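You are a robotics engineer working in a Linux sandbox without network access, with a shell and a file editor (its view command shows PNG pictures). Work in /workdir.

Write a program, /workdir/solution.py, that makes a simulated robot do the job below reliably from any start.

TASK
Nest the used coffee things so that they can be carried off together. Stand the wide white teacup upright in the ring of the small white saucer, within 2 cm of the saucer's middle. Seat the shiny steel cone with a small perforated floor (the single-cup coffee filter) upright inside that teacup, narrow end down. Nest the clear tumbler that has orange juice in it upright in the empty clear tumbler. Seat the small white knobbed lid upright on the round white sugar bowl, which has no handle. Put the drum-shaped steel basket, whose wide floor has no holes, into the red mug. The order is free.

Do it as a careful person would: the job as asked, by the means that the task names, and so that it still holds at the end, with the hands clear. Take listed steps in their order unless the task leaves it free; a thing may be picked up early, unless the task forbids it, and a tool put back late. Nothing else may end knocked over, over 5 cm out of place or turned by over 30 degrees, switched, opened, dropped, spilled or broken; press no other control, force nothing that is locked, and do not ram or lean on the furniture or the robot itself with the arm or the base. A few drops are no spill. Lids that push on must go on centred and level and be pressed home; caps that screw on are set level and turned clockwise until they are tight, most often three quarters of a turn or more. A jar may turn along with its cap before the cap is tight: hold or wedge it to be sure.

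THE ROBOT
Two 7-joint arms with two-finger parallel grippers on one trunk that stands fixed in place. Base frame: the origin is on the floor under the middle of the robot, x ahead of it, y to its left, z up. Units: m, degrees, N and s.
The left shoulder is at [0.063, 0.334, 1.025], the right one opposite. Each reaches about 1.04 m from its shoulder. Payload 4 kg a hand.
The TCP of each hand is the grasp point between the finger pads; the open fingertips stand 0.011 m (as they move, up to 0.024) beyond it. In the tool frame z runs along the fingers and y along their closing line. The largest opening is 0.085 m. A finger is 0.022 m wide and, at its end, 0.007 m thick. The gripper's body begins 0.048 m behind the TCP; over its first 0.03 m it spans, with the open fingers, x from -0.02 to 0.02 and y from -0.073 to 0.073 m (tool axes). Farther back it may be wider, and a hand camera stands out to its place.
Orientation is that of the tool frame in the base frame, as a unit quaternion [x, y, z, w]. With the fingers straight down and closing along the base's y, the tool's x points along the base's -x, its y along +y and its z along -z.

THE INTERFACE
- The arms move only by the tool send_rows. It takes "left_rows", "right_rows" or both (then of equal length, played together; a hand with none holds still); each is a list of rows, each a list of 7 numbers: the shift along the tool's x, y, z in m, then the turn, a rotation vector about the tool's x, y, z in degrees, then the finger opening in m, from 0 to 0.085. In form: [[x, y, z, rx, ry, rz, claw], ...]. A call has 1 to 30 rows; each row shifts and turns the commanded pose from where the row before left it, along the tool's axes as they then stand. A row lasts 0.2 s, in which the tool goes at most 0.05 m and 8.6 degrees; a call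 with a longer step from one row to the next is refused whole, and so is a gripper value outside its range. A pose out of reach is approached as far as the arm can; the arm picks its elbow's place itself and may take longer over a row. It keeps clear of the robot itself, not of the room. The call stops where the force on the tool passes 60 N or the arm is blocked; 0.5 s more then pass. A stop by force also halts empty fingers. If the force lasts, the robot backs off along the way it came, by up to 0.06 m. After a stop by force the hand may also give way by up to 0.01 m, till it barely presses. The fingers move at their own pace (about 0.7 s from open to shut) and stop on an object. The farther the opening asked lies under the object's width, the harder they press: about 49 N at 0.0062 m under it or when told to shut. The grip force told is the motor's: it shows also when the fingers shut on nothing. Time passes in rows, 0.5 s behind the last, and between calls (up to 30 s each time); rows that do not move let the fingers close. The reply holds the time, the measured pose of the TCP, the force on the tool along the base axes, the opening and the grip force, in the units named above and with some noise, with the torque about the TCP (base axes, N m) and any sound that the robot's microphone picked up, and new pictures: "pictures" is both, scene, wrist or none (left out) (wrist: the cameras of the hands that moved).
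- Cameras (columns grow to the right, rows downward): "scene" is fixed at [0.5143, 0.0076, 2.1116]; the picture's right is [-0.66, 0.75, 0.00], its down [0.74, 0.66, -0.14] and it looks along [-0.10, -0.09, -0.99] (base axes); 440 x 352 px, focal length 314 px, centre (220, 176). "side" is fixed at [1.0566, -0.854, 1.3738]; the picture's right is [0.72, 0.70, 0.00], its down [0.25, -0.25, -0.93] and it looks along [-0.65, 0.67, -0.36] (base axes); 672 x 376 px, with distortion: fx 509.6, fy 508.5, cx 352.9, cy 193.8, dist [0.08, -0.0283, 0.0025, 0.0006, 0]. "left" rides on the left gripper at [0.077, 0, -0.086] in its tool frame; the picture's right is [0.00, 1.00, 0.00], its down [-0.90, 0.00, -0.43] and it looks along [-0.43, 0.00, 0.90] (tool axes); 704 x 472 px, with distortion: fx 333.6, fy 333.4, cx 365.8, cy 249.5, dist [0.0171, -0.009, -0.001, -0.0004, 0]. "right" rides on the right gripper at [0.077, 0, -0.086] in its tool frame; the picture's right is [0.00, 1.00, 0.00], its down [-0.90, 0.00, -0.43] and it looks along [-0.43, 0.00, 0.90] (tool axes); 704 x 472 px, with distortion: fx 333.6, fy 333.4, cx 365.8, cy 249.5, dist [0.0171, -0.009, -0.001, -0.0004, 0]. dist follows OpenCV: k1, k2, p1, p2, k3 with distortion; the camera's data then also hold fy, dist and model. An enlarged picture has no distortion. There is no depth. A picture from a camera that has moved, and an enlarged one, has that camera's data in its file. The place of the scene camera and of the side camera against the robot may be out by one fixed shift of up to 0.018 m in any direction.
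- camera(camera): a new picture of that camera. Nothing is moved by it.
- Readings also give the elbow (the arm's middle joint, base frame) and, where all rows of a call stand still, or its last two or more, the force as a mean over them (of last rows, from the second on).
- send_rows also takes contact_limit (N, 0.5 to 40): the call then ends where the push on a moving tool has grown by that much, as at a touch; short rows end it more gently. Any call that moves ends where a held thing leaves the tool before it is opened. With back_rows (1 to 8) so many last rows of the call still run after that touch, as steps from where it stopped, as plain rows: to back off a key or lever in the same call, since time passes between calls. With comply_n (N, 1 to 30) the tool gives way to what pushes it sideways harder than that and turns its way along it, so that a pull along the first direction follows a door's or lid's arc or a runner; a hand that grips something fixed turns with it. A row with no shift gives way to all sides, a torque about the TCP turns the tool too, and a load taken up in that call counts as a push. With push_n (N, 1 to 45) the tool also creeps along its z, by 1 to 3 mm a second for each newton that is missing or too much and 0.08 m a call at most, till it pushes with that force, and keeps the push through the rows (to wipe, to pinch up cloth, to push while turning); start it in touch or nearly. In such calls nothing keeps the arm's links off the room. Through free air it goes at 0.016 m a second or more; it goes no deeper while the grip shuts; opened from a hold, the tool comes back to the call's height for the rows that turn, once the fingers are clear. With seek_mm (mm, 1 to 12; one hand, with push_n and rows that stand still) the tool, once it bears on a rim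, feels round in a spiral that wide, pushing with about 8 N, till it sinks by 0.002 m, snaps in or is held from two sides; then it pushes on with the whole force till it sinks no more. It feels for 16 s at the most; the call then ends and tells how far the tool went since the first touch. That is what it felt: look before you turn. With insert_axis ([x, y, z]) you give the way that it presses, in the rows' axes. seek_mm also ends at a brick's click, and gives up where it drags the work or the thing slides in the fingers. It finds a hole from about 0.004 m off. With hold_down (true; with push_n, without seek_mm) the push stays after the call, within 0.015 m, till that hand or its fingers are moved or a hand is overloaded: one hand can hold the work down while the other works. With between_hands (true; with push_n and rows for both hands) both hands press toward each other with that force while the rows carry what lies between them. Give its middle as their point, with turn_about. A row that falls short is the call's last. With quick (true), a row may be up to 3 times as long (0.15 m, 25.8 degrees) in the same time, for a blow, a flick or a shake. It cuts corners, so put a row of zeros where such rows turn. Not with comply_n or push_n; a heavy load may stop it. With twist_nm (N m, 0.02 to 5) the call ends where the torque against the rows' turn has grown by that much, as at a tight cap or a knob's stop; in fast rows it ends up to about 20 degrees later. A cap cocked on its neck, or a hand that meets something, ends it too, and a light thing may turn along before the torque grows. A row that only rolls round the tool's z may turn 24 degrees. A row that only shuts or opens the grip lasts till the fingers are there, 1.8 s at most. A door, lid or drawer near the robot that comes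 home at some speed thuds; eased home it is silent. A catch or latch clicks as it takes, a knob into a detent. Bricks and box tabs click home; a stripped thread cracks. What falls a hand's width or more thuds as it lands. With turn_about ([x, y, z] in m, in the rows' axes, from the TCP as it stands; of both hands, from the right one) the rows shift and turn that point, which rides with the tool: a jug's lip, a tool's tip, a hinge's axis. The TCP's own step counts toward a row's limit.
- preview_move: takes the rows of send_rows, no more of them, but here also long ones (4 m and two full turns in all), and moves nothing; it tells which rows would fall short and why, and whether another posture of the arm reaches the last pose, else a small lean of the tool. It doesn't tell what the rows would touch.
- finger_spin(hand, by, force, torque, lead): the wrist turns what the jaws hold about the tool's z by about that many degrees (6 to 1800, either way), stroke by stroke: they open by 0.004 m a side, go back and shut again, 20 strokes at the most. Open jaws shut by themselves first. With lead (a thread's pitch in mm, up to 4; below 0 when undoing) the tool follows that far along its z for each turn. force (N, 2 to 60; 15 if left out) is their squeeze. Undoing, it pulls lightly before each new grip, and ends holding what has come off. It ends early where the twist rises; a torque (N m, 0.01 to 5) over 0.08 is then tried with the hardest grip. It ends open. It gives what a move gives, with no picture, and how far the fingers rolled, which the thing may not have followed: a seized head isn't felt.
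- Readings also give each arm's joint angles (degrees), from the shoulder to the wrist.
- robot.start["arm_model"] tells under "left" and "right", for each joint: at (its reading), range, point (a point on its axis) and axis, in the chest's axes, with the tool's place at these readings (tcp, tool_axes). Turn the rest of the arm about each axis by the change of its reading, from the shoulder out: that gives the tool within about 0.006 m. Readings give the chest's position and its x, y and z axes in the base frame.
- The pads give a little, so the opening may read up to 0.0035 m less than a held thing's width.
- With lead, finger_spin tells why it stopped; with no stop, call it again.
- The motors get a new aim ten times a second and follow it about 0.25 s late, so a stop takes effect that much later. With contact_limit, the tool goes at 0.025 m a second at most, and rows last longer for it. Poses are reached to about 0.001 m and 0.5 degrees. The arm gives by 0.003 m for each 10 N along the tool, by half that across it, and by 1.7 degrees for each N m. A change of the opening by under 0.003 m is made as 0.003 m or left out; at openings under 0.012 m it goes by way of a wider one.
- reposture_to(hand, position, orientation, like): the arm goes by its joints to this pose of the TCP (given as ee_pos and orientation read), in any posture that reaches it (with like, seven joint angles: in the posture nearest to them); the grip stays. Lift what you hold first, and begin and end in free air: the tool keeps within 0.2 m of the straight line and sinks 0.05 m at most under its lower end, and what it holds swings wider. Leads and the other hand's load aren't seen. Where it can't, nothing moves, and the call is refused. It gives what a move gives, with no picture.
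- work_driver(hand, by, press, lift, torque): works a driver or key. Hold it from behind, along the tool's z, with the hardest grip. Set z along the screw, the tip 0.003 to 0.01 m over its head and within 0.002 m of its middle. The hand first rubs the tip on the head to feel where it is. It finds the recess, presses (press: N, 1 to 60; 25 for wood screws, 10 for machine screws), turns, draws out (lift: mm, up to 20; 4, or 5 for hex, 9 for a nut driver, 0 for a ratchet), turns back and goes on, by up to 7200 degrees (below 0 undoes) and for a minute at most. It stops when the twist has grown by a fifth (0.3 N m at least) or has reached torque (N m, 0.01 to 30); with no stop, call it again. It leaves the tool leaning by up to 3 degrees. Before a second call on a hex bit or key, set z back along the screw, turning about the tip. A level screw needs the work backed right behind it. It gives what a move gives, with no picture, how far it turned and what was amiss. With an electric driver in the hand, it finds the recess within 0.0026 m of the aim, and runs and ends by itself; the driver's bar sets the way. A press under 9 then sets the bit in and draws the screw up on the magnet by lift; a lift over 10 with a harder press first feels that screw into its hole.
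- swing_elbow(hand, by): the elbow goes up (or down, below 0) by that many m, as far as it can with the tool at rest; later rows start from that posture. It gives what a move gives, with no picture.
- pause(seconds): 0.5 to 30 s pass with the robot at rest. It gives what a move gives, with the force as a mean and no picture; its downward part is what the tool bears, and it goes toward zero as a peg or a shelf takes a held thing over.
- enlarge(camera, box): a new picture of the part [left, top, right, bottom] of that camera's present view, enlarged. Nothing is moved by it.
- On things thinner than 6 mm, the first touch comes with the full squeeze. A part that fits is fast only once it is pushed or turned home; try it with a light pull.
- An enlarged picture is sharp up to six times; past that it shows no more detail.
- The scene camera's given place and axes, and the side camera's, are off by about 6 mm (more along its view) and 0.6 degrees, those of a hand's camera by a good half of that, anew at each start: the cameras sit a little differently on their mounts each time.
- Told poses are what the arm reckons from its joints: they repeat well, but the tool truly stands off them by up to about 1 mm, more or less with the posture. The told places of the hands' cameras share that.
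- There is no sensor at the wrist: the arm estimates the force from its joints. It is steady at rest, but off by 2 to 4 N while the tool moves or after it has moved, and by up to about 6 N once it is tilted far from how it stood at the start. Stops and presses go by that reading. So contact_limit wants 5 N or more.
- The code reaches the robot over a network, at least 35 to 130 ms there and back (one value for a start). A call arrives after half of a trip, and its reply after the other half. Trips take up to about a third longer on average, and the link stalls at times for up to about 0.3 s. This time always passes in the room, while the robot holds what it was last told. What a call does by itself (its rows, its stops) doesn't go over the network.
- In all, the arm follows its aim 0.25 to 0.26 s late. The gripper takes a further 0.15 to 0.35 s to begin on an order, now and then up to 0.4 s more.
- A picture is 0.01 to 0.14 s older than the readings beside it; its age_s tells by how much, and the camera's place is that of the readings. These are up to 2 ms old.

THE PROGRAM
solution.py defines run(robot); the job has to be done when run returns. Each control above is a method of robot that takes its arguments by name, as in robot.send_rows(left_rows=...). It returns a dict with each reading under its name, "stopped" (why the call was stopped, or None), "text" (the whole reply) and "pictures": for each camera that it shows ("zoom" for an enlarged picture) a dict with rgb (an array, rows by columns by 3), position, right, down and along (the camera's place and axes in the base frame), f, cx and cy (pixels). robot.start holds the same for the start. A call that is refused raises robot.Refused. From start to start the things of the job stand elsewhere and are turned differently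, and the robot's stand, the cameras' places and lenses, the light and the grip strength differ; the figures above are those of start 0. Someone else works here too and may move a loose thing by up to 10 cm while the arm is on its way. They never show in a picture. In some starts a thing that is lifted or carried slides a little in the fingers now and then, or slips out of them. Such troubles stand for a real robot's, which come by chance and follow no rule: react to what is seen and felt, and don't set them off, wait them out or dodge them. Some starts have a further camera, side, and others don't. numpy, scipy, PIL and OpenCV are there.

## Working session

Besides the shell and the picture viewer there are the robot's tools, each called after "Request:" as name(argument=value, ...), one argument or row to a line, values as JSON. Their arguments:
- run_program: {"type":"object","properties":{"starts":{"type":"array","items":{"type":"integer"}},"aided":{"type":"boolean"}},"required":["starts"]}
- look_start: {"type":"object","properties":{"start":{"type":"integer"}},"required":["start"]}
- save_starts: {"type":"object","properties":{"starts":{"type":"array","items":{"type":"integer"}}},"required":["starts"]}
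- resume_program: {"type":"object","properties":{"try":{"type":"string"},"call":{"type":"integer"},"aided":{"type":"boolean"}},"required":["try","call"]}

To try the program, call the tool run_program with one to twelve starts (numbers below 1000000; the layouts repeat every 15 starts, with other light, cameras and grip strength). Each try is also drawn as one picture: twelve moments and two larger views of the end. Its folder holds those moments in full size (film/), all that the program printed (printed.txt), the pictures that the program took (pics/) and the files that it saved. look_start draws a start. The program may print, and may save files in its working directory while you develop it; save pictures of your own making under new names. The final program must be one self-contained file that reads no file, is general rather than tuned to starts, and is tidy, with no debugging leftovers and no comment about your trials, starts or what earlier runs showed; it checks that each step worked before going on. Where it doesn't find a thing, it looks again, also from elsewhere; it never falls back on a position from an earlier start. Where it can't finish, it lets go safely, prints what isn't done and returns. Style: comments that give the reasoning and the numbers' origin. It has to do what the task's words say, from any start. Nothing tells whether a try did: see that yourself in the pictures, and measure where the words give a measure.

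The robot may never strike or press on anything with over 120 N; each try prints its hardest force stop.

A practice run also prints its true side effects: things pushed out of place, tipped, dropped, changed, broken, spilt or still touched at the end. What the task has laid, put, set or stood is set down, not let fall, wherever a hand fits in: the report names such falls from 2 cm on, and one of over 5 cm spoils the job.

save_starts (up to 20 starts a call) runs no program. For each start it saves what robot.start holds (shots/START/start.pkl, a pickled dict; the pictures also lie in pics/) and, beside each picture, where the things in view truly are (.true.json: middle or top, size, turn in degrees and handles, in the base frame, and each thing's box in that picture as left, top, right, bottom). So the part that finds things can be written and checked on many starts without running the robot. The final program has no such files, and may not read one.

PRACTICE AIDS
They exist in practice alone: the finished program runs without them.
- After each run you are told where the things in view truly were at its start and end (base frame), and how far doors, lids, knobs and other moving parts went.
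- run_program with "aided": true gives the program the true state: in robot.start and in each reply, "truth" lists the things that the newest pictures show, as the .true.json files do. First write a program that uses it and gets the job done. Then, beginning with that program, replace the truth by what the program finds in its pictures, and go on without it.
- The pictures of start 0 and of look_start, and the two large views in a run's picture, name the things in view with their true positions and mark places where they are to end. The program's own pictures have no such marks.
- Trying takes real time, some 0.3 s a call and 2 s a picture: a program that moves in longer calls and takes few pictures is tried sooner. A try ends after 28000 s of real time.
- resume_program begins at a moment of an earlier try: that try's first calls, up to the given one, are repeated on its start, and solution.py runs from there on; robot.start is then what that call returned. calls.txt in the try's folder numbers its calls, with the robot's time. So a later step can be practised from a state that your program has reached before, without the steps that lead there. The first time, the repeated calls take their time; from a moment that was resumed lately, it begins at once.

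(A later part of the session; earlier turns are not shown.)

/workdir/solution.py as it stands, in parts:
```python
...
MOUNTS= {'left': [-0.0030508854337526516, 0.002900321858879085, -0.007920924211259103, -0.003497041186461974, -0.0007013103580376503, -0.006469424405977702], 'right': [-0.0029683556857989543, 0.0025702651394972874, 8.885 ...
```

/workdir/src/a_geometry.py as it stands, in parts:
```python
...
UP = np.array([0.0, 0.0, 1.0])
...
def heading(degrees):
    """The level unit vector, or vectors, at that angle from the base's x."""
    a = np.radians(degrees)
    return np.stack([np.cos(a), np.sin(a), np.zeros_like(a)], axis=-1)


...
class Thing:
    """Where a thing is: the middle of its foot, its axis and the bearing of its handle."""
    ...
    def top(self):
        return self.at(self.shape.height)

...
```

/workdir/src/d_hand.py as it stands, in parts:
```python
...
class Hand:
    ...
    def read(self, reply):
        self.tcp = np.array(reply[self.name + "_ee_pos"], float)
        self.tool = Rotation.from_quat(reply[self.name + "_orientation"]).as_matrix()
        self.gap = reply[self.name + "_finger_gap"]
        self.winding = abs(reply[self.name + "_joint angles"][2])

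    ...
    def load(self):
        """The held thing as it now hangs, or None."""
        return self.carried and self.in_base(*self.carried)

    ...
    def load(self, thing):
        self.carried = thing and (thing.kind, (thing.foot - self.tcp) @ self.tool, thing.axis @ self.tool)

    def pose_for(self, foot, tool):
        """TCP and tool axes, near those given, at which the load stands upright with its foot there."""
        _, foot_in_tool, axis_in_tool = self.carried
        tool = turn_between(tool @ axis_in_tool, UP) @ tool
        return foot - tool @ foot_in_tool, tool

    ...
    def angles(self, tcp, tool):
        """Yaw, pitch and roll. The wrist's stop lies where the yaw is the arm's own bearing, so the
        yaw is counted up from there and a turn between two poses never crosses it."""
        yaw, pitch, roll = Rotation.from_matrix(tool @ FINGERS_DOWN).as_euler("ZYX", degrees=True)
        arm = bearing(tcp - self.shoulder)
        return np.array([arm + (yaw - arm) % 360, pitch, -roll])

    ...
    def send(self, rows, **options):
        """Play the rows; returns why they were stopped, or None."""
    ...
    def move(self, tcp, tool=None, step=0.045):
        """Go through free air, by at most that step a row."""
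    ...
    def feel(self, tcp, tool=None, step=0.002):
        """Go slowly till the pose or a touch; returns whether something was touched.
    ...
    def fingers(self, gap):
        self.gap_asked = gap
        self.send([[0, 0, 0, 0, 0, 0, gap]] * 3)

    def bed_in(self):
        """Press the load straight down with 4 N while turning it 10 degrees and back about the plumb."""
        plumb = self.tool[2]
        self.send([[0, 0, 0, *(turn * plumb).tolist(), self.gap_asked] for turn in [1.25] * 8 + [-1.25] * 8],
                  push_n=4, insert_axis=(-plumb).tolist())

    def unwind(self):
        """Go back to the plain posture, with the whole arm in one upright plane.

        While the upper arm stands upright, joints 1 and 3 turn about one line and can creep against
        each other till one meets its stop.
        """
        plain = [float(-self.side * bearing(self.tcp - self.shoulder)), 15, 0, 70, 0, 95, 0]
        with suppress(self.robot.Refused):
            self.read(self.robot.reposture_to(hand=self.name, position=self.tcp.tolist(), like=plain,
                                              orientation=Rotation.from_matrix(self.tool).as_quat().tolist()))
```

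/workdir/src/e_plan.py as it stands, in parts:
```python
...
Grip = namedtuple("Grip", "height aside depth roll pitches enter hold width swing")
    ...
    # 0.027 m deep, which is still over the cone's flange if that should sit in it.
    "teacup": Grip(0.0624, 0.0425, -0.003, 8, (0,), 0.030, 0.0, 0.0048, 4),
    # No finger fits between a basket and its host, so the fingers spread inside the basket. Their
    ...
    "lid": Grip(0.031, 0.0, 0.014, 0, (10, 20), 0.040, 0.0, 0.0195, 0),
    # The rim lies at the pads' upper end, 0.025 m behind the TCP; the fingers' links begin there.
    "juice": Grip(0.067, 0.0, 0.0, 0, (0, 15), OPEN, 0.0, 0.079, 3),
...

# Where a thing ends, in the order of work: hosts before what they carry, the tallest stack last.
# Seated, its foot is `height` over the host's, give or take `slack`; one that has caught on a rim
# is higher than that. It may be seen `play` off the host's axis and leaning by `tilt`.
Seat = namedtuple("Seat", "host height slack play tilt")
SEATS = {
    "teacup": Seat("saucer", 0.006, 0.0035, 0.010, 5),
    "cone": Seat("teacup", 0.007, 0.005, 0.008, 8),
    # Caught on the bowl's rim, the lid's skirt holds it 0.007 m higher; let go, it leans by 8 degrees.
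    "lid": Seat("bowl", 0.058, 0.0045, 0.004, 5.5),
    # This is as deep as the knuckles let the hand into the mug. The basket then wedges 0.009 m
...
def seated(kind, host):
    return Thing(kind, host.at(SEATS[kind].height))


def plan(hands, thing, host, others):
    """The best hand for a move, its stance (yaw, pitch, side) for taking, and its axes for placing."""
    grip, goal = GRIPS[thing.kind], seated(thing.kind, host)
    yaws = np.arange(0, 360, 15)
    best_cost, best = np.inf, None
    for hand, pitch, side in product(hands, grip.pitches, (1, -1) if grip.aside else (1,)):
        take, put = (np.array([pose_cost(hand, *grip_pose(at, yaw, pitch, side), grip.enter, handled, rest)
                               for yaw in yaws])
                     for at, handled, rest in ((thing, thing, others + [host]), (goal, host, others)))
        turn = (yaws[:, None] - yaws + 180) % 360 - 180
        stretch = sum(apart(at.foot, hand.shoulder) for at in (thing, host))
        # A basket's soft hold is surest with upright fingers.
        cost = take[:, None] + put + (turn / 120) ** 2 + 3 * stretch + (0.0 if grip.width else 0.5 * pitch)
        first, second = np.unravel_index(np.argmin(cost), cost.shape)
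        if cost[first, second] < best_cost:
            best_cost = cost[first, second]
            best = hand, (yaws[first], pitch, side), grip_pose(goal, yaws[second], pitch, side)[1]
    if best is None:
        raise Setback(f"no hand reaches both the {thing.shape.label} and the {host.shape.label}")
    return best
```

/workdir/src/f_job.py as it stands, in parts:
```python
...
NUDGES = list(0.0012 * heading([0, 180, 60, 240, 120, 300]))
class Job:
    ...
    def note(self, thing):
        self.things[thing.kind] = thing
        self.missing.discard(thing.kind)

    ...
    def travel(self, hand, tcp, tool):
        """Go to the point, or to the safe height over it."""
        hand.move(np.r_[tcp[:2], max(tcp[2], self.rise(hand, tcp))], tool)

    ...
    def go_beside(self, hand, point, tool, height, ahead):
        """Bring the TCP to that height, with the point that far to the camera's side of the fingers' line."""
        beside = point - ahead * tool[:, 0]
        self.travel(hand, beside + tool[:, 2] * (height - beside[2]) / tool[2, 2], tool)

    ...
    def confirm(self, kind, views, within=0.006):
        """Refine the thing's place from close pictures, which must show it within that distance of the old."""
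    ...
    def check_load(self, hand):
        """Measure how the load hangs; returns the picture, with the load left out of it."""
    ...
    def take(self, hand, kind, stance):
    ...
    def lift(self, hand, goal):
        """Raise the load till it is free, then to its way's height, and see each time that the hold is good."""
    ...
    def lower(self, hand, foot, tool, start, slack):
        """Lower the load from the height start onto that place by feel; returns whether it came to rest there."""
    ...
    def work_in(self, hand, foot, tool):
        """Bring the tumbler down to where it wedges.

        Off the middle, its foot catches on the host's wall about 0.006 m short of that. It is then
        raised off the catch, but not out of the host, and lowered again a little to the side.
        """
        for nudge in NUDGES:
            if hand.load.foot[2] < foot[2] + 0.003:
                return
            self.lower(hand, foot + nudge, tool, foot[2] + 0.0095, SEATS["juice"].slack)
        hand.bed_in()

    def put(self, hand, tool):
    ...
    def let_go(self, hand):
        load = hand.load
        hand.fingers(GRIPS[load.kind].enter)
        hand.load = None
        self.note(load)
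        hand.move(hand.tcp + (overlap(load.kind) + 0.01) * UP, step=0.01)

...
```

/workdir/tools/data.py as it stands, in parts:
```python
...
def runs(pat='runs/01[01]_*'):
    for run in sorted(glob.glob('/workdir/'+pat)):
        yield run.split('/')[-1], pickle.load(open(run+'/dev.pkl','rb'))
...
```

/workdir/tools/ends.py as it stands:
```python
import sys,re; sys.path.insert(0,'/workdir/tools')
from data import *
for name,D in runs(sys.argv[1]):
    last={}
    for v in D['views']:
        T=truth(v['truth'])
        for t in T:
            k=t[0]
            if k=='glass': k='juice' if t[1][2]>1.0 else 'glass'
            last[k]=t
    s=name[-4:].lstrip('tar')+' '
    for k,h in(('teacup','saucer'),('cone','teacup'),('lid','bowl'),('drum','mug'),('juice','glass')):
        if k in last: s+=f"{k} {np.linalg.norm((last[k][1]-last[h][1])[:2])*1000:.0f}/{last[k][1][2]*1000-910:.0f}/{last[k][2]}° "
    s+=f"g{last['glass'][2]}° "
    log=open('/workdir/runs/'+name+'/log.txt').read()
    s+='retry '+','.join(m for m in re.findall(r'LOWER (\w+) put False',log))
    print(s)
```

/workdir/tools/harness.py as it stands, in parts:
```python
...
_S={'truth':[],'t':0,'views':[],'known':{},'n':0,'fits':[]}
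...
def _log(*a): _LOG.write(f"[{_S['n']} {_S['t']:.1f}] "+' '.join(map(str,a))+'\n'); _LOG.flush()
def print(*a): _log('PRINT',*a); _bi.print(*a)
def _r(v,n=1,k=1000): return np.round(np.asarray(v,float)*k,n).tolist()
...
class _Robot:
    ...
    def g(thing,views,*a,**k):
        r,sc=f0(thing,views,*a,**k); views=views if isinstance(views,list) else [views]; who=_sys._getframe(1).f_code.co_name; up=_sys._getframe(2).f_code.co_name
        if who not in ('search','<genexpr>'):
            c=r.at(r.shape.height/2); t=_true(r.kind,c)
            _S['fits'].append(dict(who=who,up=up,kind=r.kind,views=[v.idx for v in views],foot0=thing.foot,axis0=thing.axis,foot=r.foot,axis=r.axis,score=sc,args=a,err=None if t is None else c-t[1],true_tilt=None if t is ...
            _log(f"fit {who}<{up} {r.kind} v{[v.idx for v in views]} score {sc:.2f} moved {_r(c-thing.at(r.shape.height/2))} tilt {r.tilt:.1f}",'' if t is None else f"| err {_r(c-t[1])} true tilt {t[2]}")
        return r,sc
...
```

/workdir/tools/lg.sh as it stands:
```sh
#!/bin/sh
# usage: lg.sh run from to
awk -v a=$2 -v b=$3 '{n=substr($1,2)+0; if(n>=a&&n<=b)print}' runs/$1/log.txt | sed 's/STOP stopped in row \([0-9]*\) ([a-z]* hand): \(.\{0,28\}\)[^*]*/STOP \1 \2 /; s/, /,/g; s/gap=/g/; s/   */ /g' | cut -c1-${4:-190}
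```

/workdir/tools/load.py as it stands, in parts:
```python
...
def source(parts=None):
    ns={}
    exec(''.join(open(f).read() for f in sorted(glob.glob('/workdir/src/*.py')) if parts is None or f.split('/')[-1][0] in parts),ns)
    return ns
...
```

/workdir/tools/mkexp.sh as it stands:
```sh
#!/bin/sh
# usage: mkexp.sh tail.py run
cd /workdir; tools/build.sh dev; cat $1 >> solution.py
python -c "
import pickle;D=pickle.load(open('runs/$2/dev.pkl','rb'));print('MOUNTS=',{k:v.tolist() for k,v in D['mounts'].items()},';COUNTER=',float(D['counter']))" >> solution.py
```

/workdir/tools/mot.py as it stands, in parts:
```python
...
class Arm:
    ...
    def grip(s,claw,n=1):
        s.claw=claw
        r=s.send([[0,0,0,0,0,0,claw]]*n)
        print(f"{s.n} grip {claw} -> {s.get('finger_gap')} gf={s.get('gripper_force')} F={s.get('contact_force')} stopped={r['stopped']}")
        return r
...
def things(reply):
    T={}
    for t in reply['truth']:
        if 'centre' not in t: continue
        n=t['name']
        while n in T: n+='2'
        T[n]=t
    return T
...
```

View /workdir/view/pinch.png

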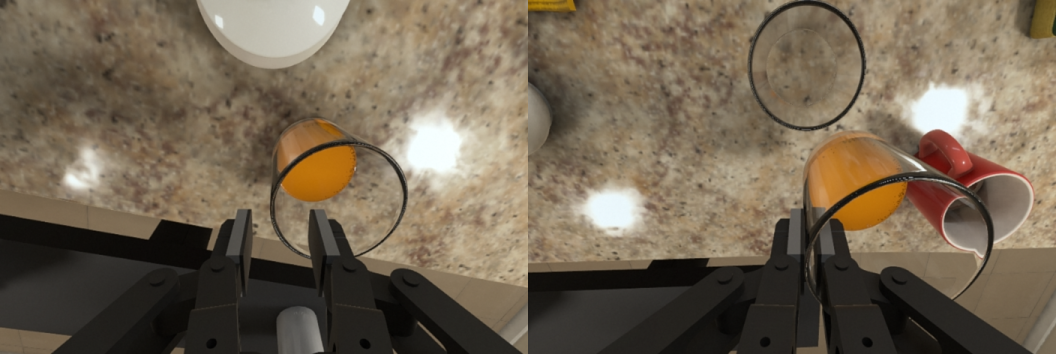

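```bash
cd /workdir; grep -h PLAN runs/01[45]_*/log.txt runs/021_*/log.txt | awk '{print $4,$7}' | sort | uniq -c | tr '\n' ';'; python - <<'E'
p='src/e_plan.py'; s=open(p).read()
old=s[s.index("    # The rim lies at the pads' upper end"):s.index('}\n\n# Where a thing ends')]
new='''    # The tumbler all but fills the open hand and would hang by two points of its rim, so its wall
    # is pinched too. The rim lies at the pads' upper end, and the tips stay 0.03 m over the juice.
    "juice": Grip(0.092, 0.038, -0.010, 3, (0, 15), 0.030, 0.0, 0.0048, 4),
'''
s=s.replace(old,new)
s=s.replace('''"teacup": Grip(0.0624, 0.0425, -0.003, 8, (0,),''','''"teacup": Grip(0.0624, 0.0425, -0.003, 8, (0, 15),''')
s=s.replace('''        # A basket's soft hold is surest with upright fingers.
        cost = take[:, None] + put + (turn / 120) ** 2 + 3 * stretch + (0.0 if grip.width else 0.5 * pitch)
''','''        # The smaller pitch holds more surely; the greater is there for its longer reach.
        cost = take[:, None] + put + (turn / 120) ** 2 + 3 * stretch + 0.5 * pitch
''')
open(p,'w').write(s)
p='src/d_hand.py'; s=open(p).read()
old=s[s.index("    def bed_in"):s.index("    def unwind")]
new='''    def bed_in(self):
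        """Press the load straight down with 4 N while turning it 10 degrees and back about its own plumb."""
        plumb = self.tool[2]
        self.send([[0, 0, 0, *(turn * plumb).tolist(), self.gap_asked] for turn in [1.25] * 8 + [-1.25] * 8],
                  push_n=4, insert_axis=(-plumb).tolist(), turn_about=self.carried[1].tolist())

'''
s=s.replace(old,new); open(p,'w').write(s)
E
cat > tools/exp_hop.py <<'E'

def state():
    G=sorted([t for t in _S['truth'] if t[0]=='glass'],key=lambda t:t[1][2])
    return f"up z{G[1][1][2]*1000-1030:.0f} t{G[1][2]} d{_r((G[1][1]-G[0][1])[:2],0)} low t{G[0][2]} z{G[0][1][2]*1000-956:.0f}",G
def hop(hand,foot,tool):
    for k,d in enumerate([0.0]+NUDGES):
        if k: hand.move(*hand.pose_for(foot+d+0.0095*UP,tool))
        hand.feel(*hand.pose_for(foot+d+0.0015*UP,tool),step=0.002)
        if not 0.003<hand.load.foot[2]-foot[2]<0.009: break
    return k
def _run0(robot):
    job=Job(robot); hand=job.hands[1]; job.counter=COUNTER
    for h in job.hands: h.mount=np.array(MOUNTS[h.name])
    robot.camera(camera='scene'); G=sorted(state()[1],key=lambda t:t[1][1])
    job.note(Thing('glass',np.r_[G[0][1][:2],COUNTER])); job.note(Thing('juice',np.r_[G[1][1][:2],COUNTER]))
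    _,stance,tool=plan([hand],job.things['juice'],job.things['glass'],[])
    job.take(hand,'juice',stance); job.lift(hand,job.things['glass'].top)
    for i,a in enumerate(list(range(0,360,45))*2):
        off=(0.0012 if i<8 else 0.0018)*heading(a); top=job.things['glass'].top
        job.go_beside(hand, top, tool, hand.pose_for(top + 0.015 * UP, tool)[0][2], 0.072)
        host=job.confirm('glass',[job.check_load(hand)],0.02)
        job.travel(hand,*hand.pose_for(host.top+off,tool)); foot=seated('juice',host).foot+off
        hand.move(*hand.pose_for(host.top+off+0.007*UP,tool),step=0.02)
        r=hop(hand,foot,tool)
        _log('TRIAL',_r(off[:2]),'hops',r,f"z{(hand.load.foot[2]-foot[2])*1000:.1f}",state()[0])
        hand.move(hand.tcp+0.025*UP,step=0.005)
        if state()[1][0][1][2]>0.96: _log('TRIAL wedged'); hand.move(hand.tcp-0.025*UP,step=0.005); break
    else: job.lower(hand,foot,tool,host.top[2]+0.007,0.009)
    _log('TRIAL before bed_in',state()[0]); hand.bed_in(); _log('TRIAL after',state()[0]); job.let_go(hand); _log('TRIAL end',state()[0])
E
tools/mkexp.sh tools/exp_hop.py 021_start67; grep 'PLAN juice' runs/021_start67/log.txt
```

```text
     29 cone 0;      3 cone 10;     38 drum 0;     32 juice 0;     29 lid 10;      8 lid 20;     32 teacup 0;1132 solution.py
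[129 220.9] PLAN juice right 210 0 1 [195.   0.  -0.]
```

Request:
resume_program(
  try="021_start67",
  call=129,
  aided=true,
)

```text
start 67: the program ran to its end; ended at 433 s after 128 calls; force stops 0; side effects: glass does not stay where it was left; picture: runs/026_start67/film.png
truly, at the start (base frame, m): teacup middle [0.455, 0.646, 0.941], turned -90.0 degrees; saucer middle [0.654, 0.388, 0.92], turned -172.0 degrees; single filter basket middle [0.602, 0.144, 0.923], turned -81.0 degrees; teacup top [0.455, 0.658, 0.917], turned -90.0 degrees; sugar bowl lid middle [0.436, 0.049, 0.928], turned -126.0 degrees; sugar bowl middle [0.567, 0.027, 0.942], turned 15.0 degrees; tumbler middle [0.46, -0.112, 0.956], turned -144.0 degrees; tumbler middle [0.437, -0.244, 0.956], turned -14.0 degrees; blind filter basket middle [0.609, -0.098, 0.922], turned 114.0 degrees; mug middle [0.506, -0.371, 0.957], turned -30.0 degrees
truly, at the end (base frame, m): teacup middle [0.653, 0.382, 0.947], turned -103.0 degrees; saucer middle [0.654, 0.388, 0.92], turned -172.0 degrees; single filter basket middle [0.655, 0.394, 0.936], turned -67.0 degrees; teacup top [0.655, 0.393, 0.923], turned -103.0 degrees; sugar bowl lid middle [0.567, 0.027, 0.986], turned -127.0 degrees; sugar bowl middle [0.567, 0.027, 0.942], turned 15.0 degrees; tumbler middle [0.428, -0.234, 1.032], turned -144.0 degrees; tumbler middle [0.43, -0.238, 0.957], turned -10.0 degrees; blind filter basket middle [0.489, -0.362, 0.965], turned 128.0 degrees; mug middle [0.505, -0.371, 0.957], turned -30.0 degrees; teaspoon middle [0.695, 0.57, 0.917], turned -87.0 degrees
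truly, parts that move: one-cup button slides from 0 (shut) to 2 (open) mm: -0 at the start, -0 to -0 on the way, -0 at the end; power button slides from 0 (shut) to 2 (open) mm: -0 at the start, -0 to -0 on the way, -0 at the end; two-cup button slides from 0 (shut) to 2 (open) mm: -0 at the start, -0 to -0 on the way, -0 at the end; hot water button slides from 0 (shut) to 2 (open) mm: -0 at the start, -0 to -0 on the way, -0 at the end; grind size dial turns from 0 (shut) to 120 (open) degrees: 60 at the start, 60 to 60 on the way, 60 at the end; kitchen scale tare button slides from 0 (shut) to 2 (open) mm: -0 at the start, -0 to -0 on the way, -0 at the end; steam knob turns from 0 (shut) to 90 (open) degrees: 0 at the start, 0 to 0 on the way, 0 at the end; top drawer slides from 0 (shut) to 475 (open) mm: 0 at the start, 0 to 0 on the way, 0 at the end
```

```bash
cd /workdir; grep -E 'TRIAL|PLAN|REFUSED|Setback|LOWER' runs/026_start67/log.txt | sed 's/, /,/g' | cut -c1-130
```

```text
[1 0.0] PLAN juice right 210 0 1 [210.   0.  -3.]
[17 246.2] TRIAL [1.2,0.0] hops 0 z2.8 up z2 t1 d[1.0,0.0] low t0 z0
[24 258.5] TRIAL [0.8,0.8] hops 0 z1.0 up z1 t0 d[0.0,0.0] low t0 z0
[31 270.0] TRIAL [0.0,1.2] hops 0 z2.3 up z1 t1 d[0.0,0.0] low t1 z0
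[38 283.4] TRIAL [-0.8,0.8] hops 0 z0.9 up z1 t0 d[0.0,0.0] low t0 z0
[45 294.9] TRIAL [-1.2,0.0] hops 0 z1.5 up z1 t1 d[1.0,0.0] low t0 z0
[52 306.6] TRIAL [-0.8,-0.8] hops 0 z1.1 up z1 t0 d[0.0,0.0] low t0 z0
[59 317.6] TRIAL [-0.0,-1.2] hops 0 z2.3 up z1 t1 d[0.0,0.0] low t0 z0
[66 328.9] TRIAL [0.8,-0.8] hops 0 z0.6 up z1 t0 d[1.0,0.0] low t0 z0
[73 340.2] TRIAL [1.8,0.0] hops 0 z2.1 up z1 t1 d[0.0,0.0] low t0 z0
[80 351.3] TRIAL [1.3,1.3] hops 0 z18.1 up z18 t1 d[2.0,3.0] low t0 z0
[86 362.9] TRIAL [0.0,1.8] hops 0 z1.6 up z1 t2 d[1.0,0.0] low t0 z0
[93 373.8] TRIAL [-1.3,1.3] hops 0 z1.4 up z2 t0 d[0.0,0.0] low t0 z0
[100 384.6] TRIAL [-1.8,0.0] hops 0 z2.1 up z1 t1 d[0.0,0.0] low t1 z1
[107 395.8] TRIAL [-1.3,-1.3] hops 0 z1.0 up z1 t0 d[0.0,0.0] low t0 z0
[114 408.4] TRIAL [-0.0,-1.8] hops 0 z2.2 up z1 t1 d[0.0,0.0] low t1 z0
[121 418.3] TRIAL [1.3,-1.3] hops 0 z18.3 up z17 t2 d[0.0,-3.0] low t0 z0
[125 423.3] LOWER juice _run0 False [0.6,-3.0,16.8]
[125 423.3] TRIAL before bed_in up z17 t2 d[1.0,-3.0] low t0 z0
[126 428.7] TRIAL after up z17 t3 d[2.0,-1.0] low t1 z0
[128 433.0] TRIAL end up z2 t6 d[1.0,2.0] low t1 z1
```

```bash
cd /workdir; python - <<'E'
p='src/d_hand.py'; s=open(p).read()
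s=s.replace(s[s.index("    def bed_in"):s.index("    def unwind")],''); open(p,'w').write(s)
p='src/f_job.py'; s=open(p).read()
old='''            if hand.load.foot[2] < foot[2] + 0.003:
                return
            self.lower(hand, foot + nudge, tool, foot[2] + 0.0095, SEATS["juice"].slack)
        hand.bed_in()
'''
new='''            if hand.load.foot[2] > foot[2] + 0.003:
                self.lower(hand, foot + nudge, tool, foot[2] + 0.0095, SEATS["juice"].slack)
'''
assert old in s; s=s.replace(old,new).replace("its foot catches on the host's wall","its foot can catch on the host's wall"); open(p,'w').write(s)
E
cat > /tmp/pl.py <<'E'
import sys,re; sys.path.insert(0,'/workdir/tools')
from data import *
from scipy.spatial.transform import Rotation
ns=source(); Thing=ns['Thing']
class R: start=pickle.load(open('/workdir/shots/0/start.pkl','rb'))
hands=[ns['Hand'](R,n) for n in('left','right')]; seen=set()
for pat in('runs/021_*','runs/015_*'):
  for name,D in runs(pat):
    L=int(name.split('start')[1])%15
    if L in seen: continue
    seen.add(L); T={}
    for m in re.finditer(r'search (\w+) (\[.*?\]) (\w+)',open(f'/workdir/runs/{name}/log.txt').read()):
        if m[1] not in T: T[m[1]]=Thing(m[1],eval(m[2]),handle=eval(m[3]))
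    s=f'{L:2d}'
    for k,seat in ns['SEATS'].items():
        oth=[t for q,t in T.items() if q not in(k,seat.host)]
        h,st,tool=ns['plan'](hands,T[k],T[seat.host],oth); g=ns['seated'](k,T[seat.host])
        yaw=h.angles(g.foot,tool)[0]; tcp,tl=ns['grip_pose'](g,yaw,st[1],st[2]); sp=np.linalg.norm(tcp-0.3095*tl[:,2]-h.shoulder)
        s+=f" | {k[:3]} {h.name[0]} {st[0]}>{yaw:.0f} p{st[1]} {sp:.3f}"; T[k]=Thing(k,g.foot,handle=T[k].handle)
    print(s)
E
python /tmp/pl.py; tools/build.sh dev
```

```text
 2 | tea l 165>165 p0 0.549 | con l 150>150 p0 0.539 | lid r 180>195 p10 0.606 | dru r 150>150 p0 0.522 | jui r 195>195 p0 0.521
 3 | tea l 180>180 p0 0.572 | con l 165>165 p0 0.581 | lid l 150>150 p10 0.620 | dru r 180>165 p0 0.490 | jui r 195>180 p0 0.629
 4 | tea l 210>195 p0 0.638 | con l 165>165 p0 0.656 | lid l 150>150 p10 0.633 | dru r 90>135 p0 0.617 | jui r 195>180 p0 0.550
 5 | tea l 195>180 p0 0.583 | con l 150>150 p0 0.597 | lid r 165>195 p10 0.628 | dru r 150>165 p0 0.546 | jui r 195>180 p0 0.552
 6 | tea l 180>180 p0 0.581 | con l 150>150 p0 0.592 | lid r 210>210 p10 0.612 | dru r 120>135 p0 0.644 | jui r 180>165 p0 0.547
 7 | tea l 210>195 p0 0.638 | con l 165>180 p0 0.641 | lid l 150>150 p10 0.608 | dru r 150>165 p0 0.509 | jui r 210>210 p0 0.511
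 8 | tea l 195>180 p0 0.581 | con l 165>165 p0 0.592 | lid r 210>210 p10 0.593 | dru r 105>135 p0 0.579 | jui r 195>180 p0 0.665
 9 | tea l 195>195 p0 0.495 | con l 165>165 p0 0.507 | lid l 120>135 p10 0.686 | dru r 195>195 p0 0.619 | jui r 195>180 p0 0.586
10 | tea l 210>195 p0 0.500 | con l 150>165 p0 0.494 | lid l 150>150 p10 0.690 | dru r 90>135 p0 0.590 | jui r 195>180 p0 0.533
11 | tea l 195>195 p0 0.456 | con l 165>165 p0 0.466 | lid l 150>150 p10 0.476 | dru r 195>180 p0 0.594 | jui r 195>180 p0 0.516
12 | tea l 195>195 p0 0.702 | con l 165>165 p10 0.670 | lid l 150>150 p10 0.695 | dru r 195>180 p0 0.533 | jui r 195>180 p0 0.696
13 | tea l 195>180 p0 0.579 | con l 195>180 p0 0.575 | lid r 210>210 p10 0.670 | dru r 195>180 p0 0.606 | jui r 210>210 p0 0.524
 0 | tea l 195>180 p0 0.636 | con l 165>165 p0 0.637 | lid l 150>150 p10 0.652 | dru r 225>195 p0 0.623 | jui r 195>180 p0 0.548
14 | tea l 195>180 p0 0.564 | con l 165>165 p0 0.559 | lid l 120>135 p10 0.620 | dru r 195>180 p0 0.507 | jui r 195>195 p0 0.627
 1 | tea l 165>165 p0 0.666 | con l 150>165 p0 0.651 | lid r 210>210 p10 0.666 | dru r 90>135 p0 0.667 | jui r 180>165 p0 0.674
1124 solution.py
```

Request:
run_program(
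  starts=[74,75,76,87,80,83],
  aided=true,
)

```text
start 74: the program ran to its end; ended at 270 s after 173 calls; force stops 0; side effects: none; picture: runs/027_start74/film.png
truly, at the start (base frame, m): teacup middle [0.611, 0.563, 0.941], turned -90.0 degrees; saucer middle [0.564, 0.288, 0.92], turned -177.0 degrees; single filter basket middle [0.467, 0.145, 0.923], turned -175.0 degrees; teacup top [0.611, 0.575, 0.917], turned -90.0 degrees; sugar bowl lid middle [0.482, -0.004, 0.928], turned 148.0 degrees; sugar bowl middle [0.619, 0.115, 0.942], turned 6.0 degrees; tumbler middle [0.451, -0.122, 0.956], turned 23.0 degrees; tumbler middle [0.567, -0.228, 0.956], turned -85.0 degrees; blind filter basket middle [0.609, -0.076, 0.922], turned 42.0 degrees; mug middle [0.477, -0.482, 0.957], turned 9.0 degrees
truly, at the end (base frame, m): teacup middle [0.561, 0.277, 0.947], turned -106.0 degrees; saucer middle [0.564, 0.288, 0.92], turned -177.0 degrees; single filter basket middle [0.564, 0.288, 0.936], turned -176.0 degrees; teacup top [0.564, 0.288, 0.923], turned -106.0 degrees; sugar bowl lid middle [0.62, 0.115, 0.986], turned 163.0 degrees; sugar bowl middle [0.619, 0.115, 0.942], turned 6.0 degrees; tumbler middle [0.567, -0.228, 1.03], turned 24.0 degrees; tumbler middle [0.567, -0.228, 0.956], turned -85.0 degrees; blind filter basket middle [0.462, -0.485, 0.935], turned 27.0 degrees; mug middle [0.477, -0.482, 0.957], turned 9.0 degrees; sponge middle [0.695, -0.57, 0.926]; teaspoon middle [0.695, 0.57, 0.917], turned -87.0 degrees
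truly, parts that move: power button slides from 0 (shut) to 2 (open) mm: -0 at the start, -0 to -0 on the way, -0 at the end; one-cup button slides from 0 (shut) to 2 (open) mm: -0 at the start, -0 to -0 on the way, -0 at the end; two-cup button slides from 0 (shut) to 2 (open) mm: -0 at the start, -0 to -0 on the way, -0 at the end; hot water button slides from 0 (shut) to 2 (open) mm: -0 at the start, -0 to -0 on the way, -0 at the end; grind size dial turns from 0 (shut) to 120 (open) degrees: 60 at the start, 60 to 60 on the way, 60 at the end; kitchen scale tare button slides from 0 (shut) to 2 (open) mm: -0 at the start, -0 to -0 on the way, -0 at the end; steam knob turns from 0 (shut) to 90 (open) degrees: 0 at the start, 0 to 0 on the way, 0 at the end; steam wand turns from 0 (shut) to 38 (open) degrees: -0 at the start, -0 to -0 on the way, -0 at the end

start 75: the program ran to its end; ended at 289 s after 190 calls; force stops 0; side effects: none; picture: runs/027_start75/film.png
truly, at the start (base frame, m): teacup middle [0.485, 0.399, 0.941], turned -90.0 degrees; saucer middle [0.645, 0.253, 0.92], turned -50.0 degrees; single filter basket middle [0.48, 0.199, 0.923], turned -100.0 degrees; teacup top [0.485, 0.411, 0.917], turned -90.0 degrees; sugar bowl lid middle [0.481, -0.026, 0.928], turned 36.0 degrees; sugar bowl middle [0.634, 0.049, 0.942], turned 65.0 degrees; tumbler middle [0.555, -0.194, 0.956], turned 64.0 degrees; tumbler middle [0.481, -0.442, 0.956], turned -146.0 degrees; blind filter basket middle [0.643, -0.087, 0.922], turned -84.0 degrees; mug middle [0.55, -0.573, 0.957], turned -174.0 degrees
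truly, at the end (base frame, m): teacup middle [0.64, 0.239, 0.947], turned -109.0 degrees; saucer middle [0.645, 0.253, 0.92], turned -50.0 degrees; single filter basket middle [0.644, 0.25, 0.936], turned -98.0 degrees; teacup top [0.644, 0.25, 0.923], turned -109.0 degrees; sugar bowl lid middle [0.634, 0.049, 0.986], turned 36.0 degrees; sugar bowl middle [0.634, 0.049, 0.942], turned 65.0 degrees; tumbler middle [0.482, -0.441, 1.03], turned 50.0 degrees; tumbler middle [0.482, -0.441, 0.956], turned -147.0 degrees; blind filter basket middle [0.569, -0.571, 0.966], turned -116.0 degrees; mug middle [0.551, -0.572, 0.957], turned -176.0 degrees
truly, parts that move: power button slides from 0 (shut) to 2 (open) mm: -0 at the start, -0 to -0 on the way, -0 at the end; one-cup button slides from 0 (shut) to 2 (open) mm: -0 at the start, -0 to -0 on the way, -0 at the end; two-cup button slides from 0 (shut) to 2 (open) mm: -0 at the start, -0 to -0 on the way, -0 at the end; hot water button slides from 0 (shut) to 2 (open) mm: -0 at the start, -0 to -0 on the way, -0 at the end; steam knob turns from 0 (shut) to 90 (open) degrees: 0 at the start, 0 to 0 on the way, 0 at the end; kitchen scale tare button slides from 0 (shut) to 2 (open) mm: -0 at the start, -0 to -0 on the way, -0 at the end; steam wand turns from 0 (shut) to 38 (open) degrees: -0 at the start, -0 to -0 on the way, -0 at the end
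Setback: the cone filter is not where it was.

start 76: the program ran to its end; ended at 272 s after 178 calls; force stops 0; side effects: none; picture: runs/027_start76/film.png
truly, at the start (base frame, m): teacup middle [0.473, 0.188, 0.941], turned -90.0 degrees; saucer middle [0.654, 0.212, 0.92], turned 103.0 degrees; single filter basket middle [0.557, 0.039, 0.923], turned -105.0 degrees; teacup top [0.473, 0.2, 0.917], turned -90.0 degrees; sugar bowl lid middle [0.51, -0.084, 0.928], turned 13.0 degrees; sugar bowl middle [0.662, -0.07, 0.942], turned -175.0 degrees; tumbler middle [0.476, -0.23, 0.956], turned -169.0 degrees; tumbler middle [0.586, -0.554, 0.956], turned 171.0 degrees; blind filter basket middle [0.668, -0.179, 0.922], turned -117.0 degrees; mug middle [0.683, -0.319, 0.957], turned 42.0 degrees
truly, at the end (base frame, m): teacup middle [0.654, 0.201, 0.947], turned -90.0 degrees; saucer middle [0.654, 0.212, 0.92], turned 103.0 degrees; single filter basket middle [0.653, 0.213, 0.936], turned -90.0 degrees; teacup top [0.654, 0.213, 0.923], turned -90.0 degrees; sugar bowl lid middle [0.662, -0.07, 0.986], turned 13.0 degrees; sugar bowl middle [0.662, -0.07, 0.942], turned -175.0 degrees; tumbler middle [0.586, -0.554, 1.03], turned 177.0 degrees; tumbler middle [0.586, -0.554, 0.956], turned 172.0 degrees; blind filter basket middle [0.67, -0.331, 0.965], turned -70.0 degrees; mug middle [0.683, -0.319, 0.957], turned 42.0 degrees
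truly, parts that move: power button slides from 0 (shut) to 2 (open) mm: -0 at the start, -0 to -0 on the way, -0 at the end; one-cup button slides from 0 (shut) to 2 (open) mm: -0 at the start, -0 to -0 on the way, -0 at the end; two-cup button slides from 0 (shut) to 2 (open) mm: -0 at the start, -0 to -0 on the way, -0 at the end; grind size dial turns from 0 (shut) to 120 (open) degrees: 60 at the start, 60 to 60 on the way, 60 at the end; hot water button slides from 0 (shut) to 2 (open) mm: -0 at the start, -0 to -0 on the way, -0 at the end; kitchen scale tare button slides from 0 (shut) to 2 (open) mm: -0 at the start, -0 to -0 on the way, -0 at the end; top drawer slides from 0 (shut) to 475 (open) mm: 0 at the start, 0 to 0 on the way, 0 at the end; grind button slides from 0 (shut) to 2 (open) mm: -0 at the start, -0 to -0 on the way, -0 at the end

start 87: the program ran to its end; ended at 274 s after 185 calls; force stops 0; side effects: none; picture: runs/027_start87/film.png
truly, at the start (base frame, m): teacup middle [0.613, 0.372, 0.941], turned -90.0 degrees; saucer middle [0.737, 0.223, 0.92], turned -91.0 degrees; single filter basket middle [0.502, 0.141, 0.923], turned 131.0 degrees; teacup top [0.613, 0.384, 0.917], turned -90.0 degrees; sugar bowl lid middle [0.559, 0.0, 0.928], turned -111.0 degrees; sugar bowl middle [0.672, 0.018, 0.942], turned -179.0 degrees; tumbler middle [0.52, -0.138, 0.956], turned -127.0 degrees; tumbler middle [0.655, -0.394, 0.956], turned 166.0 degrees; blind filter basket middle [0.673, -0.151, 0.922], turned -80.0 degrees; mug middle [0.494, -0.415, 0.957], turned -173.0 degrees
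truly, at the end (base frame, m): teacup middle [0.737, 0.21, 0.947], turned -88.0 degrees; saucer middle [0.737, 0.223, 0.92], turned -91.0 degrees; single filter basket middle [0.738, 0.222, 0.936], turned 130.0 degrees; teacup top [0.737, 0.222, 0.923], turned -88.0 degrees; sugar bowl lid middle [0.672, 0.018, 0.986], turned -110.0 degrees; sugar bowl middle [0.672, 0.018, 0.942], turned -178.0 degrees; tumbler middle [0.656, -0.394, 1.03], turned -143.0 degrees; tumbler middle [0.655, -0.395, 0.956], turned 167.0 degrees; blind filter basket middle [0.515, -0.414, 0.935], turned -94.0 degrees; mug middle [0.494, -0.415, 0.957], turned -173.0 degrees
truly, parts that move: power button slides from 0 (shut) to 2 (open) mm: -0 at the start, -0 to -0 on the way, -0 at the end; one-cup button slides from 0 (shut) to 2 (open) mm: -0 at the start, -0 to -0 on the way, -0 at the end; two-cup button slides from 0 (shut) to 2 (open) mm: -0 at the start, -0 to -0 on the way, -0 at the end; hot water button slides from 0 (shut) to 2 (open) mm: -0 at the start, -0 to -0 on the way, -0 at the end; grind size dial turns from 0 (shut) to 120 (open) degrees: 60 at the start, 60 to 60 on the way, 60 at the end; steam knob turns from 0 (shut) to 90 (open) degrees: 0 at the start, 0 to 0 on the way, 0 at the end; kitchen scale tare button slides from 0 (shut) to 2 (open) mm: -0 at the start, -0 to -0 on the way, -0 at the end; top drawer slides from 0 (shut) to 475 (open) mm: 0 at the start, 0 to 0 on the way, 0 at the end
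Setback: the cone filter is not where it was.

start 80: the program ran to its end; ended at 298 s after 195 calls; force stops 0; side effects: none; picture: runs/027_start80/film.png
truly, at the start (base frame, m): teacup middle [0.444, 0.386, 0.941], turned -90.0 degrees; saucer middle [0.578, 0.157, 0.92], turned 5.0 degrees; single filter basket middle [0.432, 0.061, 0.923], turned -26.0 degrees; teacup top [0.444, 0.398, 0.917], turned -90.0 degrees; sugar bowl lid middle [0.46, -0.07, 0.928], turned -90.0 degrees; sugar bowl middle [0.584, -0.018, 0.942], turned -33.0 degrees; tumbler middle [0.519, -0.17, 0.956], turned 5.0 degrees; tumbler middle [0.477, -0.492, 0.956], turned 140.0 degrees; blind filter basket middle [0.626, -0.219, 0.922], turned -3.0 degrees; mug middle [0.55, -0.366, 0.957], turned 9.0 degrees
truly, at the end (base frame, m): teacup middle [0.576, 0.143, 0.947], turned -105.0 degrees; saucer middle [0.578, 0.157, 0.92], turned 5.0 degrees; single filter basket middle [0.579, 0.154, 0.936], turned -26.0 degrees; teacup top [0.579, 0.155, 0.923], turned -105.0 degrees; sugar bowl lid middle [0.583, -0.018, 0.986], turned -60.0 degrees; sugar bowl middle [0.584, -0.018, 0.942], turned -33.0 degrees; tumbler middle [0.477, -0.492, 1.03], turned -10.0 degrees; tumbler middle [0.477, -0.492, 0.956], turned 140.0 degrees; blind filter basket middle [0.531, -0.373, 0.949], turned 7.0 degrees; mug middle [0.549, -0.367, 0.957], turned 10.0 degrees; grinder brush middle [0.677, 0.651, 0.92], turned -88.0 degrees; sponge middle [0.695, -0.67, 0.926]
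truly, parts that move: power button slides from 0 (shut) to 2 (open) mm: -0 at the start, -0 to -0 on the way, -0 at the end; one-cup button slides from 0 (shut) to 2 (open) mm: -0 at the start, -0 to -0 on the way, -0 at the end; two-cup button slides from 0 (shut) to 2 (open) mm: -0 at the start, -0 to -0 on the way, -0 at the end; grind size dial turns from 0 (shut) to 120 (open) degrees: 60 at the start, 60 to 60 on the way, 60 at the end; hot water button slides from 0 (shut) to 2 (open) mm: -0 at the start, -0 to -0 on the way, -0 at the end; grind button slides from 0 (shut) to 2 (open) mm: -0 at the start, -0 to -0 on the way, -0 at the end; kitchen scale tare button slides from 0 (shut) to 2 (open) mm: -0 at the start, -0 to -0 on the way, -0 at the end; steam knob turns from 0 (shut) to 90 (open) degrees: 0 at the start, 0 to 0 on the way, 0 at the end
Setback: the drum basket is no longer in the hand.

start 83: the program ran to its end; ended at 291 s after 191 calls; force stops 0; side effects: none; picture: runs/027_start83/film.png
truly, at the start (base frame, m): teacup middle [0.536, 0.519, 0.941], turned -90.0 degrees; saucer middle [0.58, 0.18, 0.92], turned -90.0 degrees; single filter basket middle [0.614, 0.041, 0.923], turned -49.0 degrees; teacup top [0.536, 0.531, 0.917], turned -90.0 degrees; sugar bowl lid middle [0.443, 0.032, 0.928], turned -89.0 degrees; sugar bowl middle [0.594, -0.123, 0.942], turned 4.0 degrees; tumbler middle [0.49, -0.188, 0.956], turned -179.0 degrees; tumbler middle [0.629, -0.404, 0.956], turned -150.0 degrees; blind filter basket middle [0.62, -0.239, 0.922], turned -3.0 degrees; mug middle [0.531, -0.555, 0.957], turned 33.0 degrees
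truly, at the end (base frame, m): teacup middle [0.579, 0.17, 0.947], turned -101.0 degrees; saucer middle [0.58, 0.18, 0.92], turned -90.0 degrees; single filter basket middle [0.582, 0.181, 0.936], turned -49.0 degrees; teacup top [0.581, 0.182, 0.923], turned -101.0 degrees; sugar bowl lid middle [0.594, -0.123, 0.986], turned -89.0 degrees; sugar bowl middle [0.594, -0.123, 0.942], turned 4.0 degrees; tumbler middle [0.629, -0.404, 1.03], turned 165.0 degrees; tumbler middle [0.629, -0.404, 0.956], turned -149.0 degrees; blind filter basket middle [0.516, -0.566, 0.964], turned 28.0 degrees; mug middle [0.531, -0.556, 0.957], turned 35.0 degrees; grinder brush middle [0.677, 0.651, 0.92], turned -88.0 degrees; sponge middle [0.695, -0.67, 0.926]
truly, parts that move: power button slides from 0 (shut) to 2 (open) mm: -0 at the start, -0 to -0 on the way, -0 at the end; one-cup button slides from 0 (shut) to 2 (open) mm: -0 at the start, -0 to -0 on the way, -0 at the end; two-cup button slides from 0 (shut) to 2 (open) mm: -0 at the start, -0 to -0 on the way, -0 at the end; grind size dial turns from 0 (shut) to 120 (open) degrees: 60 at the start, 60 to 60 on the way, 60 at the end; hot water button slides from 0 (shut) to 2 (open) mm: -0 at the start, -0 to -0 on the way, -0 at the end; kitchen scale tare button slides from 0 (shut) to 2 (open) mm: -0 at the start, -0 to -0 on the way, -0 at the end; steam knob turns from 0 (shut) to 90 (open) degrees: 0 at the start, 0 to 0 on the way, 0 at the end; top drawer slides from 0 (shut) to 475 (open) mm: 0 at the start, 0 to 0 on the way, 0 at the end
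Setback: the teacup is not where it was.
```

```bash
cd /workdir; python tools/ends.py 'runs/027_*'; for r in runs/027_*; do echo -n "$r: "; grep -E 'LOWER' $r/log.txt | awk '{printf "%s:%s ",substr($4,1,3),$NF}'; echo; done
```

```text
74 teacup 1/37/0° cone 1/26/0° lid 1/76/0° drum 3/25/14° juice 0/120/0° g0° retry 
75 teacup 3/37/0° cone 0/26/0° lid 0/76/0° drum 1/56/2° juice 0/120/1° g0° retry 
76 teacup 1/37/0° cone 1/26/0° lid 0/76/0° drum 0/55/1° juice 0/120/0° g0° retry 
80 teacup 3/37/0° cone 1/26/0° lid 1/76/0° drum 3/39/32° juice 0/120/0° g0° retry drum,drum,drum
83 teacup 2/37/0° cone 1/26/0° lid 0/76/0° drum 0/54/1° juice 0/120/0° g0° retry 
87 teacup 1/37/0° cone 1/26/0° lid 0/76/0° drum 3/25/14° juice 1/120/1° g0° retry 
runs/027_start74: tea:0.4] con:3.0] lid:-2.1] dru:0.3] jui:-0.4] 
runs/027_start75: tea:1.7] con:2.2] lid:0.9] dru:-0.1] jui:5.4] jui:5.6] jui:6.1] jui:-0.2] 
runs/027_start76: tea:-0.9] con:2.4] lid:0.2] dru:-1.0] jui:5.4] jui:6.3] jui:0.1] 
runs/027_start80: tea:0.8] con:3.3] lid:0.2] dru:10.0] dru:18.5] dru:14.4] jui:-0.1] 
runs/027_start83: tea:-0.4] con:3.4] lid:1.3] dru:0.3] jui:6.0] jui:6.8] jui:6.4] jui:0.8] 
runs/027_start87: tea:0.3] con:3.1] lid:-2.1] dru:1.1] jui:0.1] 
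```

```bash
cd /workdir; n=$(grep -m1 'PLAN drum' runs/027_start80/log.txt | sed 's/\[\([0-9]*\) .*/\1/'); tools/lg.sh 027_start80 $n $((n+45)) 235 | sed 's/j=\[[^]]*\]//; s/the force on the tool change//; s/ gf=[0-9.]*//' | grep -v 'move<take\|move<rise' | cut -c1-200 | head -56
```

```text
[105 181.0] fit inspect<transfer lid v[36,37] score 0.71 moved [-0.4,0.4,0.4] tilt 1.3 | err [0.3,-1.0,0.2] true tilt 0
[105 181.0] PLAN drum right 150 0 1 [165. 0. -0.]
[106 184.0] r move<travel n=10 p=[0.626,-0.2178,1.0433] g0.0205 F=[-1.6,-0.2,0.1]  
[108 184.8] fit confirm<take drum v[38] score 0.61 moved [-1.1,0.1,0.0] tilt 0.0 | err [-1.0,-0.2,-0.5] true tilt 0
[110 186.2] fit confirm<take drum v[39] score 0.59 moved [1.2,-0.8,0.0] tilt 0.0 | err [0.2,-0.9,-0.5] true tilt 0
[112 189.0] r feel<take n=6 p=[0.6261,-0.2203,0.9381] g0.0205 F=[-2.2,-0.4,0.0]  
[113 190.8] r fingers<take n=3 p=[0.6261,-0.2203,0.9385] g0.0375 F=[-1.7,0.2,-0.7]  *drum [0.626,-0.22,0.922] tilt 1 foot 0.91
[114 192.2] r move<lift n=4 p=[0.6259,-0.2207,0.9585] g0.0375 F=[-1.2,-0.2,-1.8]  *drum [0.626,-0.22,0.942] tilt 1 foot 0.929
[115 192.2] fit check_load<lift drum v[40] score 0.55 moved [-0.5,-0.8,0.5] tilt 2.1 | err [-0.5,-1.1,-0.0] true tilt 1
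[116 194.5] r move<lift n=5 p=[0.6259,-0.2197,1.0486] g0.0375 F=[-2.0,-0.3,-1.0]  *drum [0.626,-0.22,1.032] tilt 1 foot 1.019
[117 194.5] fit check_load<lift drum v[41] score 0.56 moved [-0.7,-1.0,-0.3] tilt 2.1 | err [-0.6,-0.3,-0.7] true tilt 1
[118 198.2] r move<travel n=8 p=[0.4638,-0.3519,1.0481] g0.0375 F=[0.4,-2.0,-0.9]  *drum [0.464,-0.352,1.031] tilt 1 foot 1.019
[119 198.2] fit check_load<put drum v[42] score 0.52 moved [-0.7,-0.1,-1.0] tilt 0.9 | err [-0.9,0.4,-0.9] true tilt 1
[119 198.2] fit confirm<put mug v[42] score 0.79 moved [-0.6,0.1,0.0] tilt 0.0 | err [-1.0,-0.9,0.3] true tilt 0
[120 200.9] r move<travel n=3 p=[0.5315,-0.3704,1.051] g0.0375 F=[-1.4,-1.7,-0.5]  *drum [0.531,-0.37,1.034] tilt 1 foot 1.022
[121 201.8] r move<lower n=1 p=[0.5325,-0.3705,1.0408] g0.0375 F=[-2.0,-2.2,0.9]  *drum [0.532,-0.37,1.024] tilt 1 foot 1.012
[122 204.7] r feel<lower n=12 p=[0.5318,-0.3702,1.0054] g0.038 F=[-0.9,2.3,-1.4]  STOP 12  *drum [0.531,-0.374,0.991] tilt 10 foot 0.972 *mug [0.531,-0.37,0.958] tilt 1 foot
[123 204.7] fit check_load<lower drum v[43] score 0.34 moved [-0.7,-1.1,-3.4] tilt 6.8 | err [-0.1,3.3,-6.0] true tilt 10
[123 204.7] LOWER drum put False [-1.6,-1.4,10.0]
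[125 208.0] r move<travel n=3 p=[0.4615,-0.3525,1.0517] g0.038 F=[-1.6,-1.0,-1.4]  *drum [0.461,-0.356,1.037] tilt 9 foot 1.018
[126 208.0] fit check_load<put drum v[44] score 0.49 moved [-0.7,-4.3,2.0] tilt 8.9 | err [-0.1,-0.3,-0.3] true tilt 9
[126 208.0] fit confirm<put mug v[44] score 0.76 moved [-0.3,-0.4,0.0] tilt 0.0 | err [-0.3,-1.3,0.3] true tilt 0
[127 210.2] r move<travel n=3 p=[0.5322,-0.3682,1.0458] g0.038 F=[-1.1,0.6,-1.2]  *drum [0.531,-0.37,1.03] tilt 1 foot 1.018
[128 210.9] r move<lower n=1 p=[0.5306,-0.3687,1.0399] g0.038 F=[-1.7,1.0,-2.4]  *drum [0.53,-0.371,1.024] tilt 1 foot 1.012
[129 213.6] r feel<lower n=13 p=[0.5305,-0.368,1.0092] g0.038 F=[-2.7,-1.0,-1.2]  STOP 10  *drum [0.53,-0.37,0.993] tilt 3 foot 0.98
[130 213.6] fit check_load<lower drum v[45] score 0.38 moved [0.3,-0.1,0.6] tilt 15.5 | err [1.1,5.0,0.1] true tilt 3
[130 213.6] LOWER drum put False [0.9,8.4,18.5]
[132 217.4] r move<travel n=3 p=[0.4621,-0.351,1.0471] g0.038 F=[0.7,-1.1,0.1]  *drum [0.461,-0.355,1.032] tilt 11 foot 1.012
[133 217.4] fit check_load<put drum v[46] score 0.35 moved [-0.7,-2.2,-0.6] tilt 3.9 | err [0.4,2.3,-2.5] true tilt 11
[133 217.4] fit confirm<put mug v[46] score 0.75 moved [0.1,0.2,0.0] tilt 0.0 | err [-0.2,-1.1,0.3] true tilt 0
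[134 219.4] r move<travel n=3 p=[0.533,-0.3697,1.0493] g0.038 F=[-3.6,-0.5,-0.3]  *drum [0.532,-0.373,1.034] tilt 8 foot 1.016
[135 220.2] r move<lower n=1 p=[0.5332,-0.37,1.0413] g0.038 F=[-2.1,-0.6,0.2]  *drum [0.532,-0.373,1.026] tilt 7 foot 1.008
[136 223.1] r feel<lower n=13 p=[0.5335,-0.3693,1.0094] g0.038 F=[-1.6,1.9,0.1]  STOP 11  *drum [0.533,-0.373,0.993] tilt 6 foot 0.977
[137 223.1] fit check_load<lower drum v[47] score 0.31 moved [0.1,-0.2,-3.0] tilt 4.4 | err [0.6,5.1,-3.6] true tilt 6
[137 223.1] LOWER drum put False [0.8,2.9,14.4]
[139 226.1] r move<travel n=3 p=[0.4607,-0.3515,1.0514] g0.0367 F=[-0.3,-0.1,-0.8]  
[140 226.1] fit check_load<put drum v[48] score 0.13 moved [0.8,-0.9,-8.6] tilt 3.2 | err [-69.5,21.1,76.8] true tilt 32
[140 226.1] PRINT Setback: the drum basket is no longer in the hand.
[141 228.8] r move<travel n=6 p=[0.2304,-0.3805,1.1506] g0.0853 F=[-0.9,0.1,-2.7]  
[143 230.9] r move<travel n=3 p=[0.319,-0.3063,1.1488] g0.0853 F=[-3.6,-0.5,-1.4]  
[145 233.0] r move<travel n=3 p=[0.3782,-0.3874,1.1508] g0.0853 F=[-1.9,-0.8,-0.8]  
[146 233.0] search drum NONE [49,50,51]
[147 235.3] r move<travel n=3 p=[0.48,-0.3677,1.0973] g0.0853 F=[-2.9,-0.1,-2.1]  
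[149 237.3] r move<travel n=2 p=[0.4063,-0.3603,1.0967] g0.0853 F=[-2.2,-2.1,-2.0]  
[150 237.3] fit confirm<inspect mug v[52,53] score 0.94 moved [0.3,-0.5,0.0] tilt 0.0 | err [0.0,-0.3,0.3] true tilt 0
[150 237.3] PLAN juice right 195 0 1 [180. 0. -3.]
```

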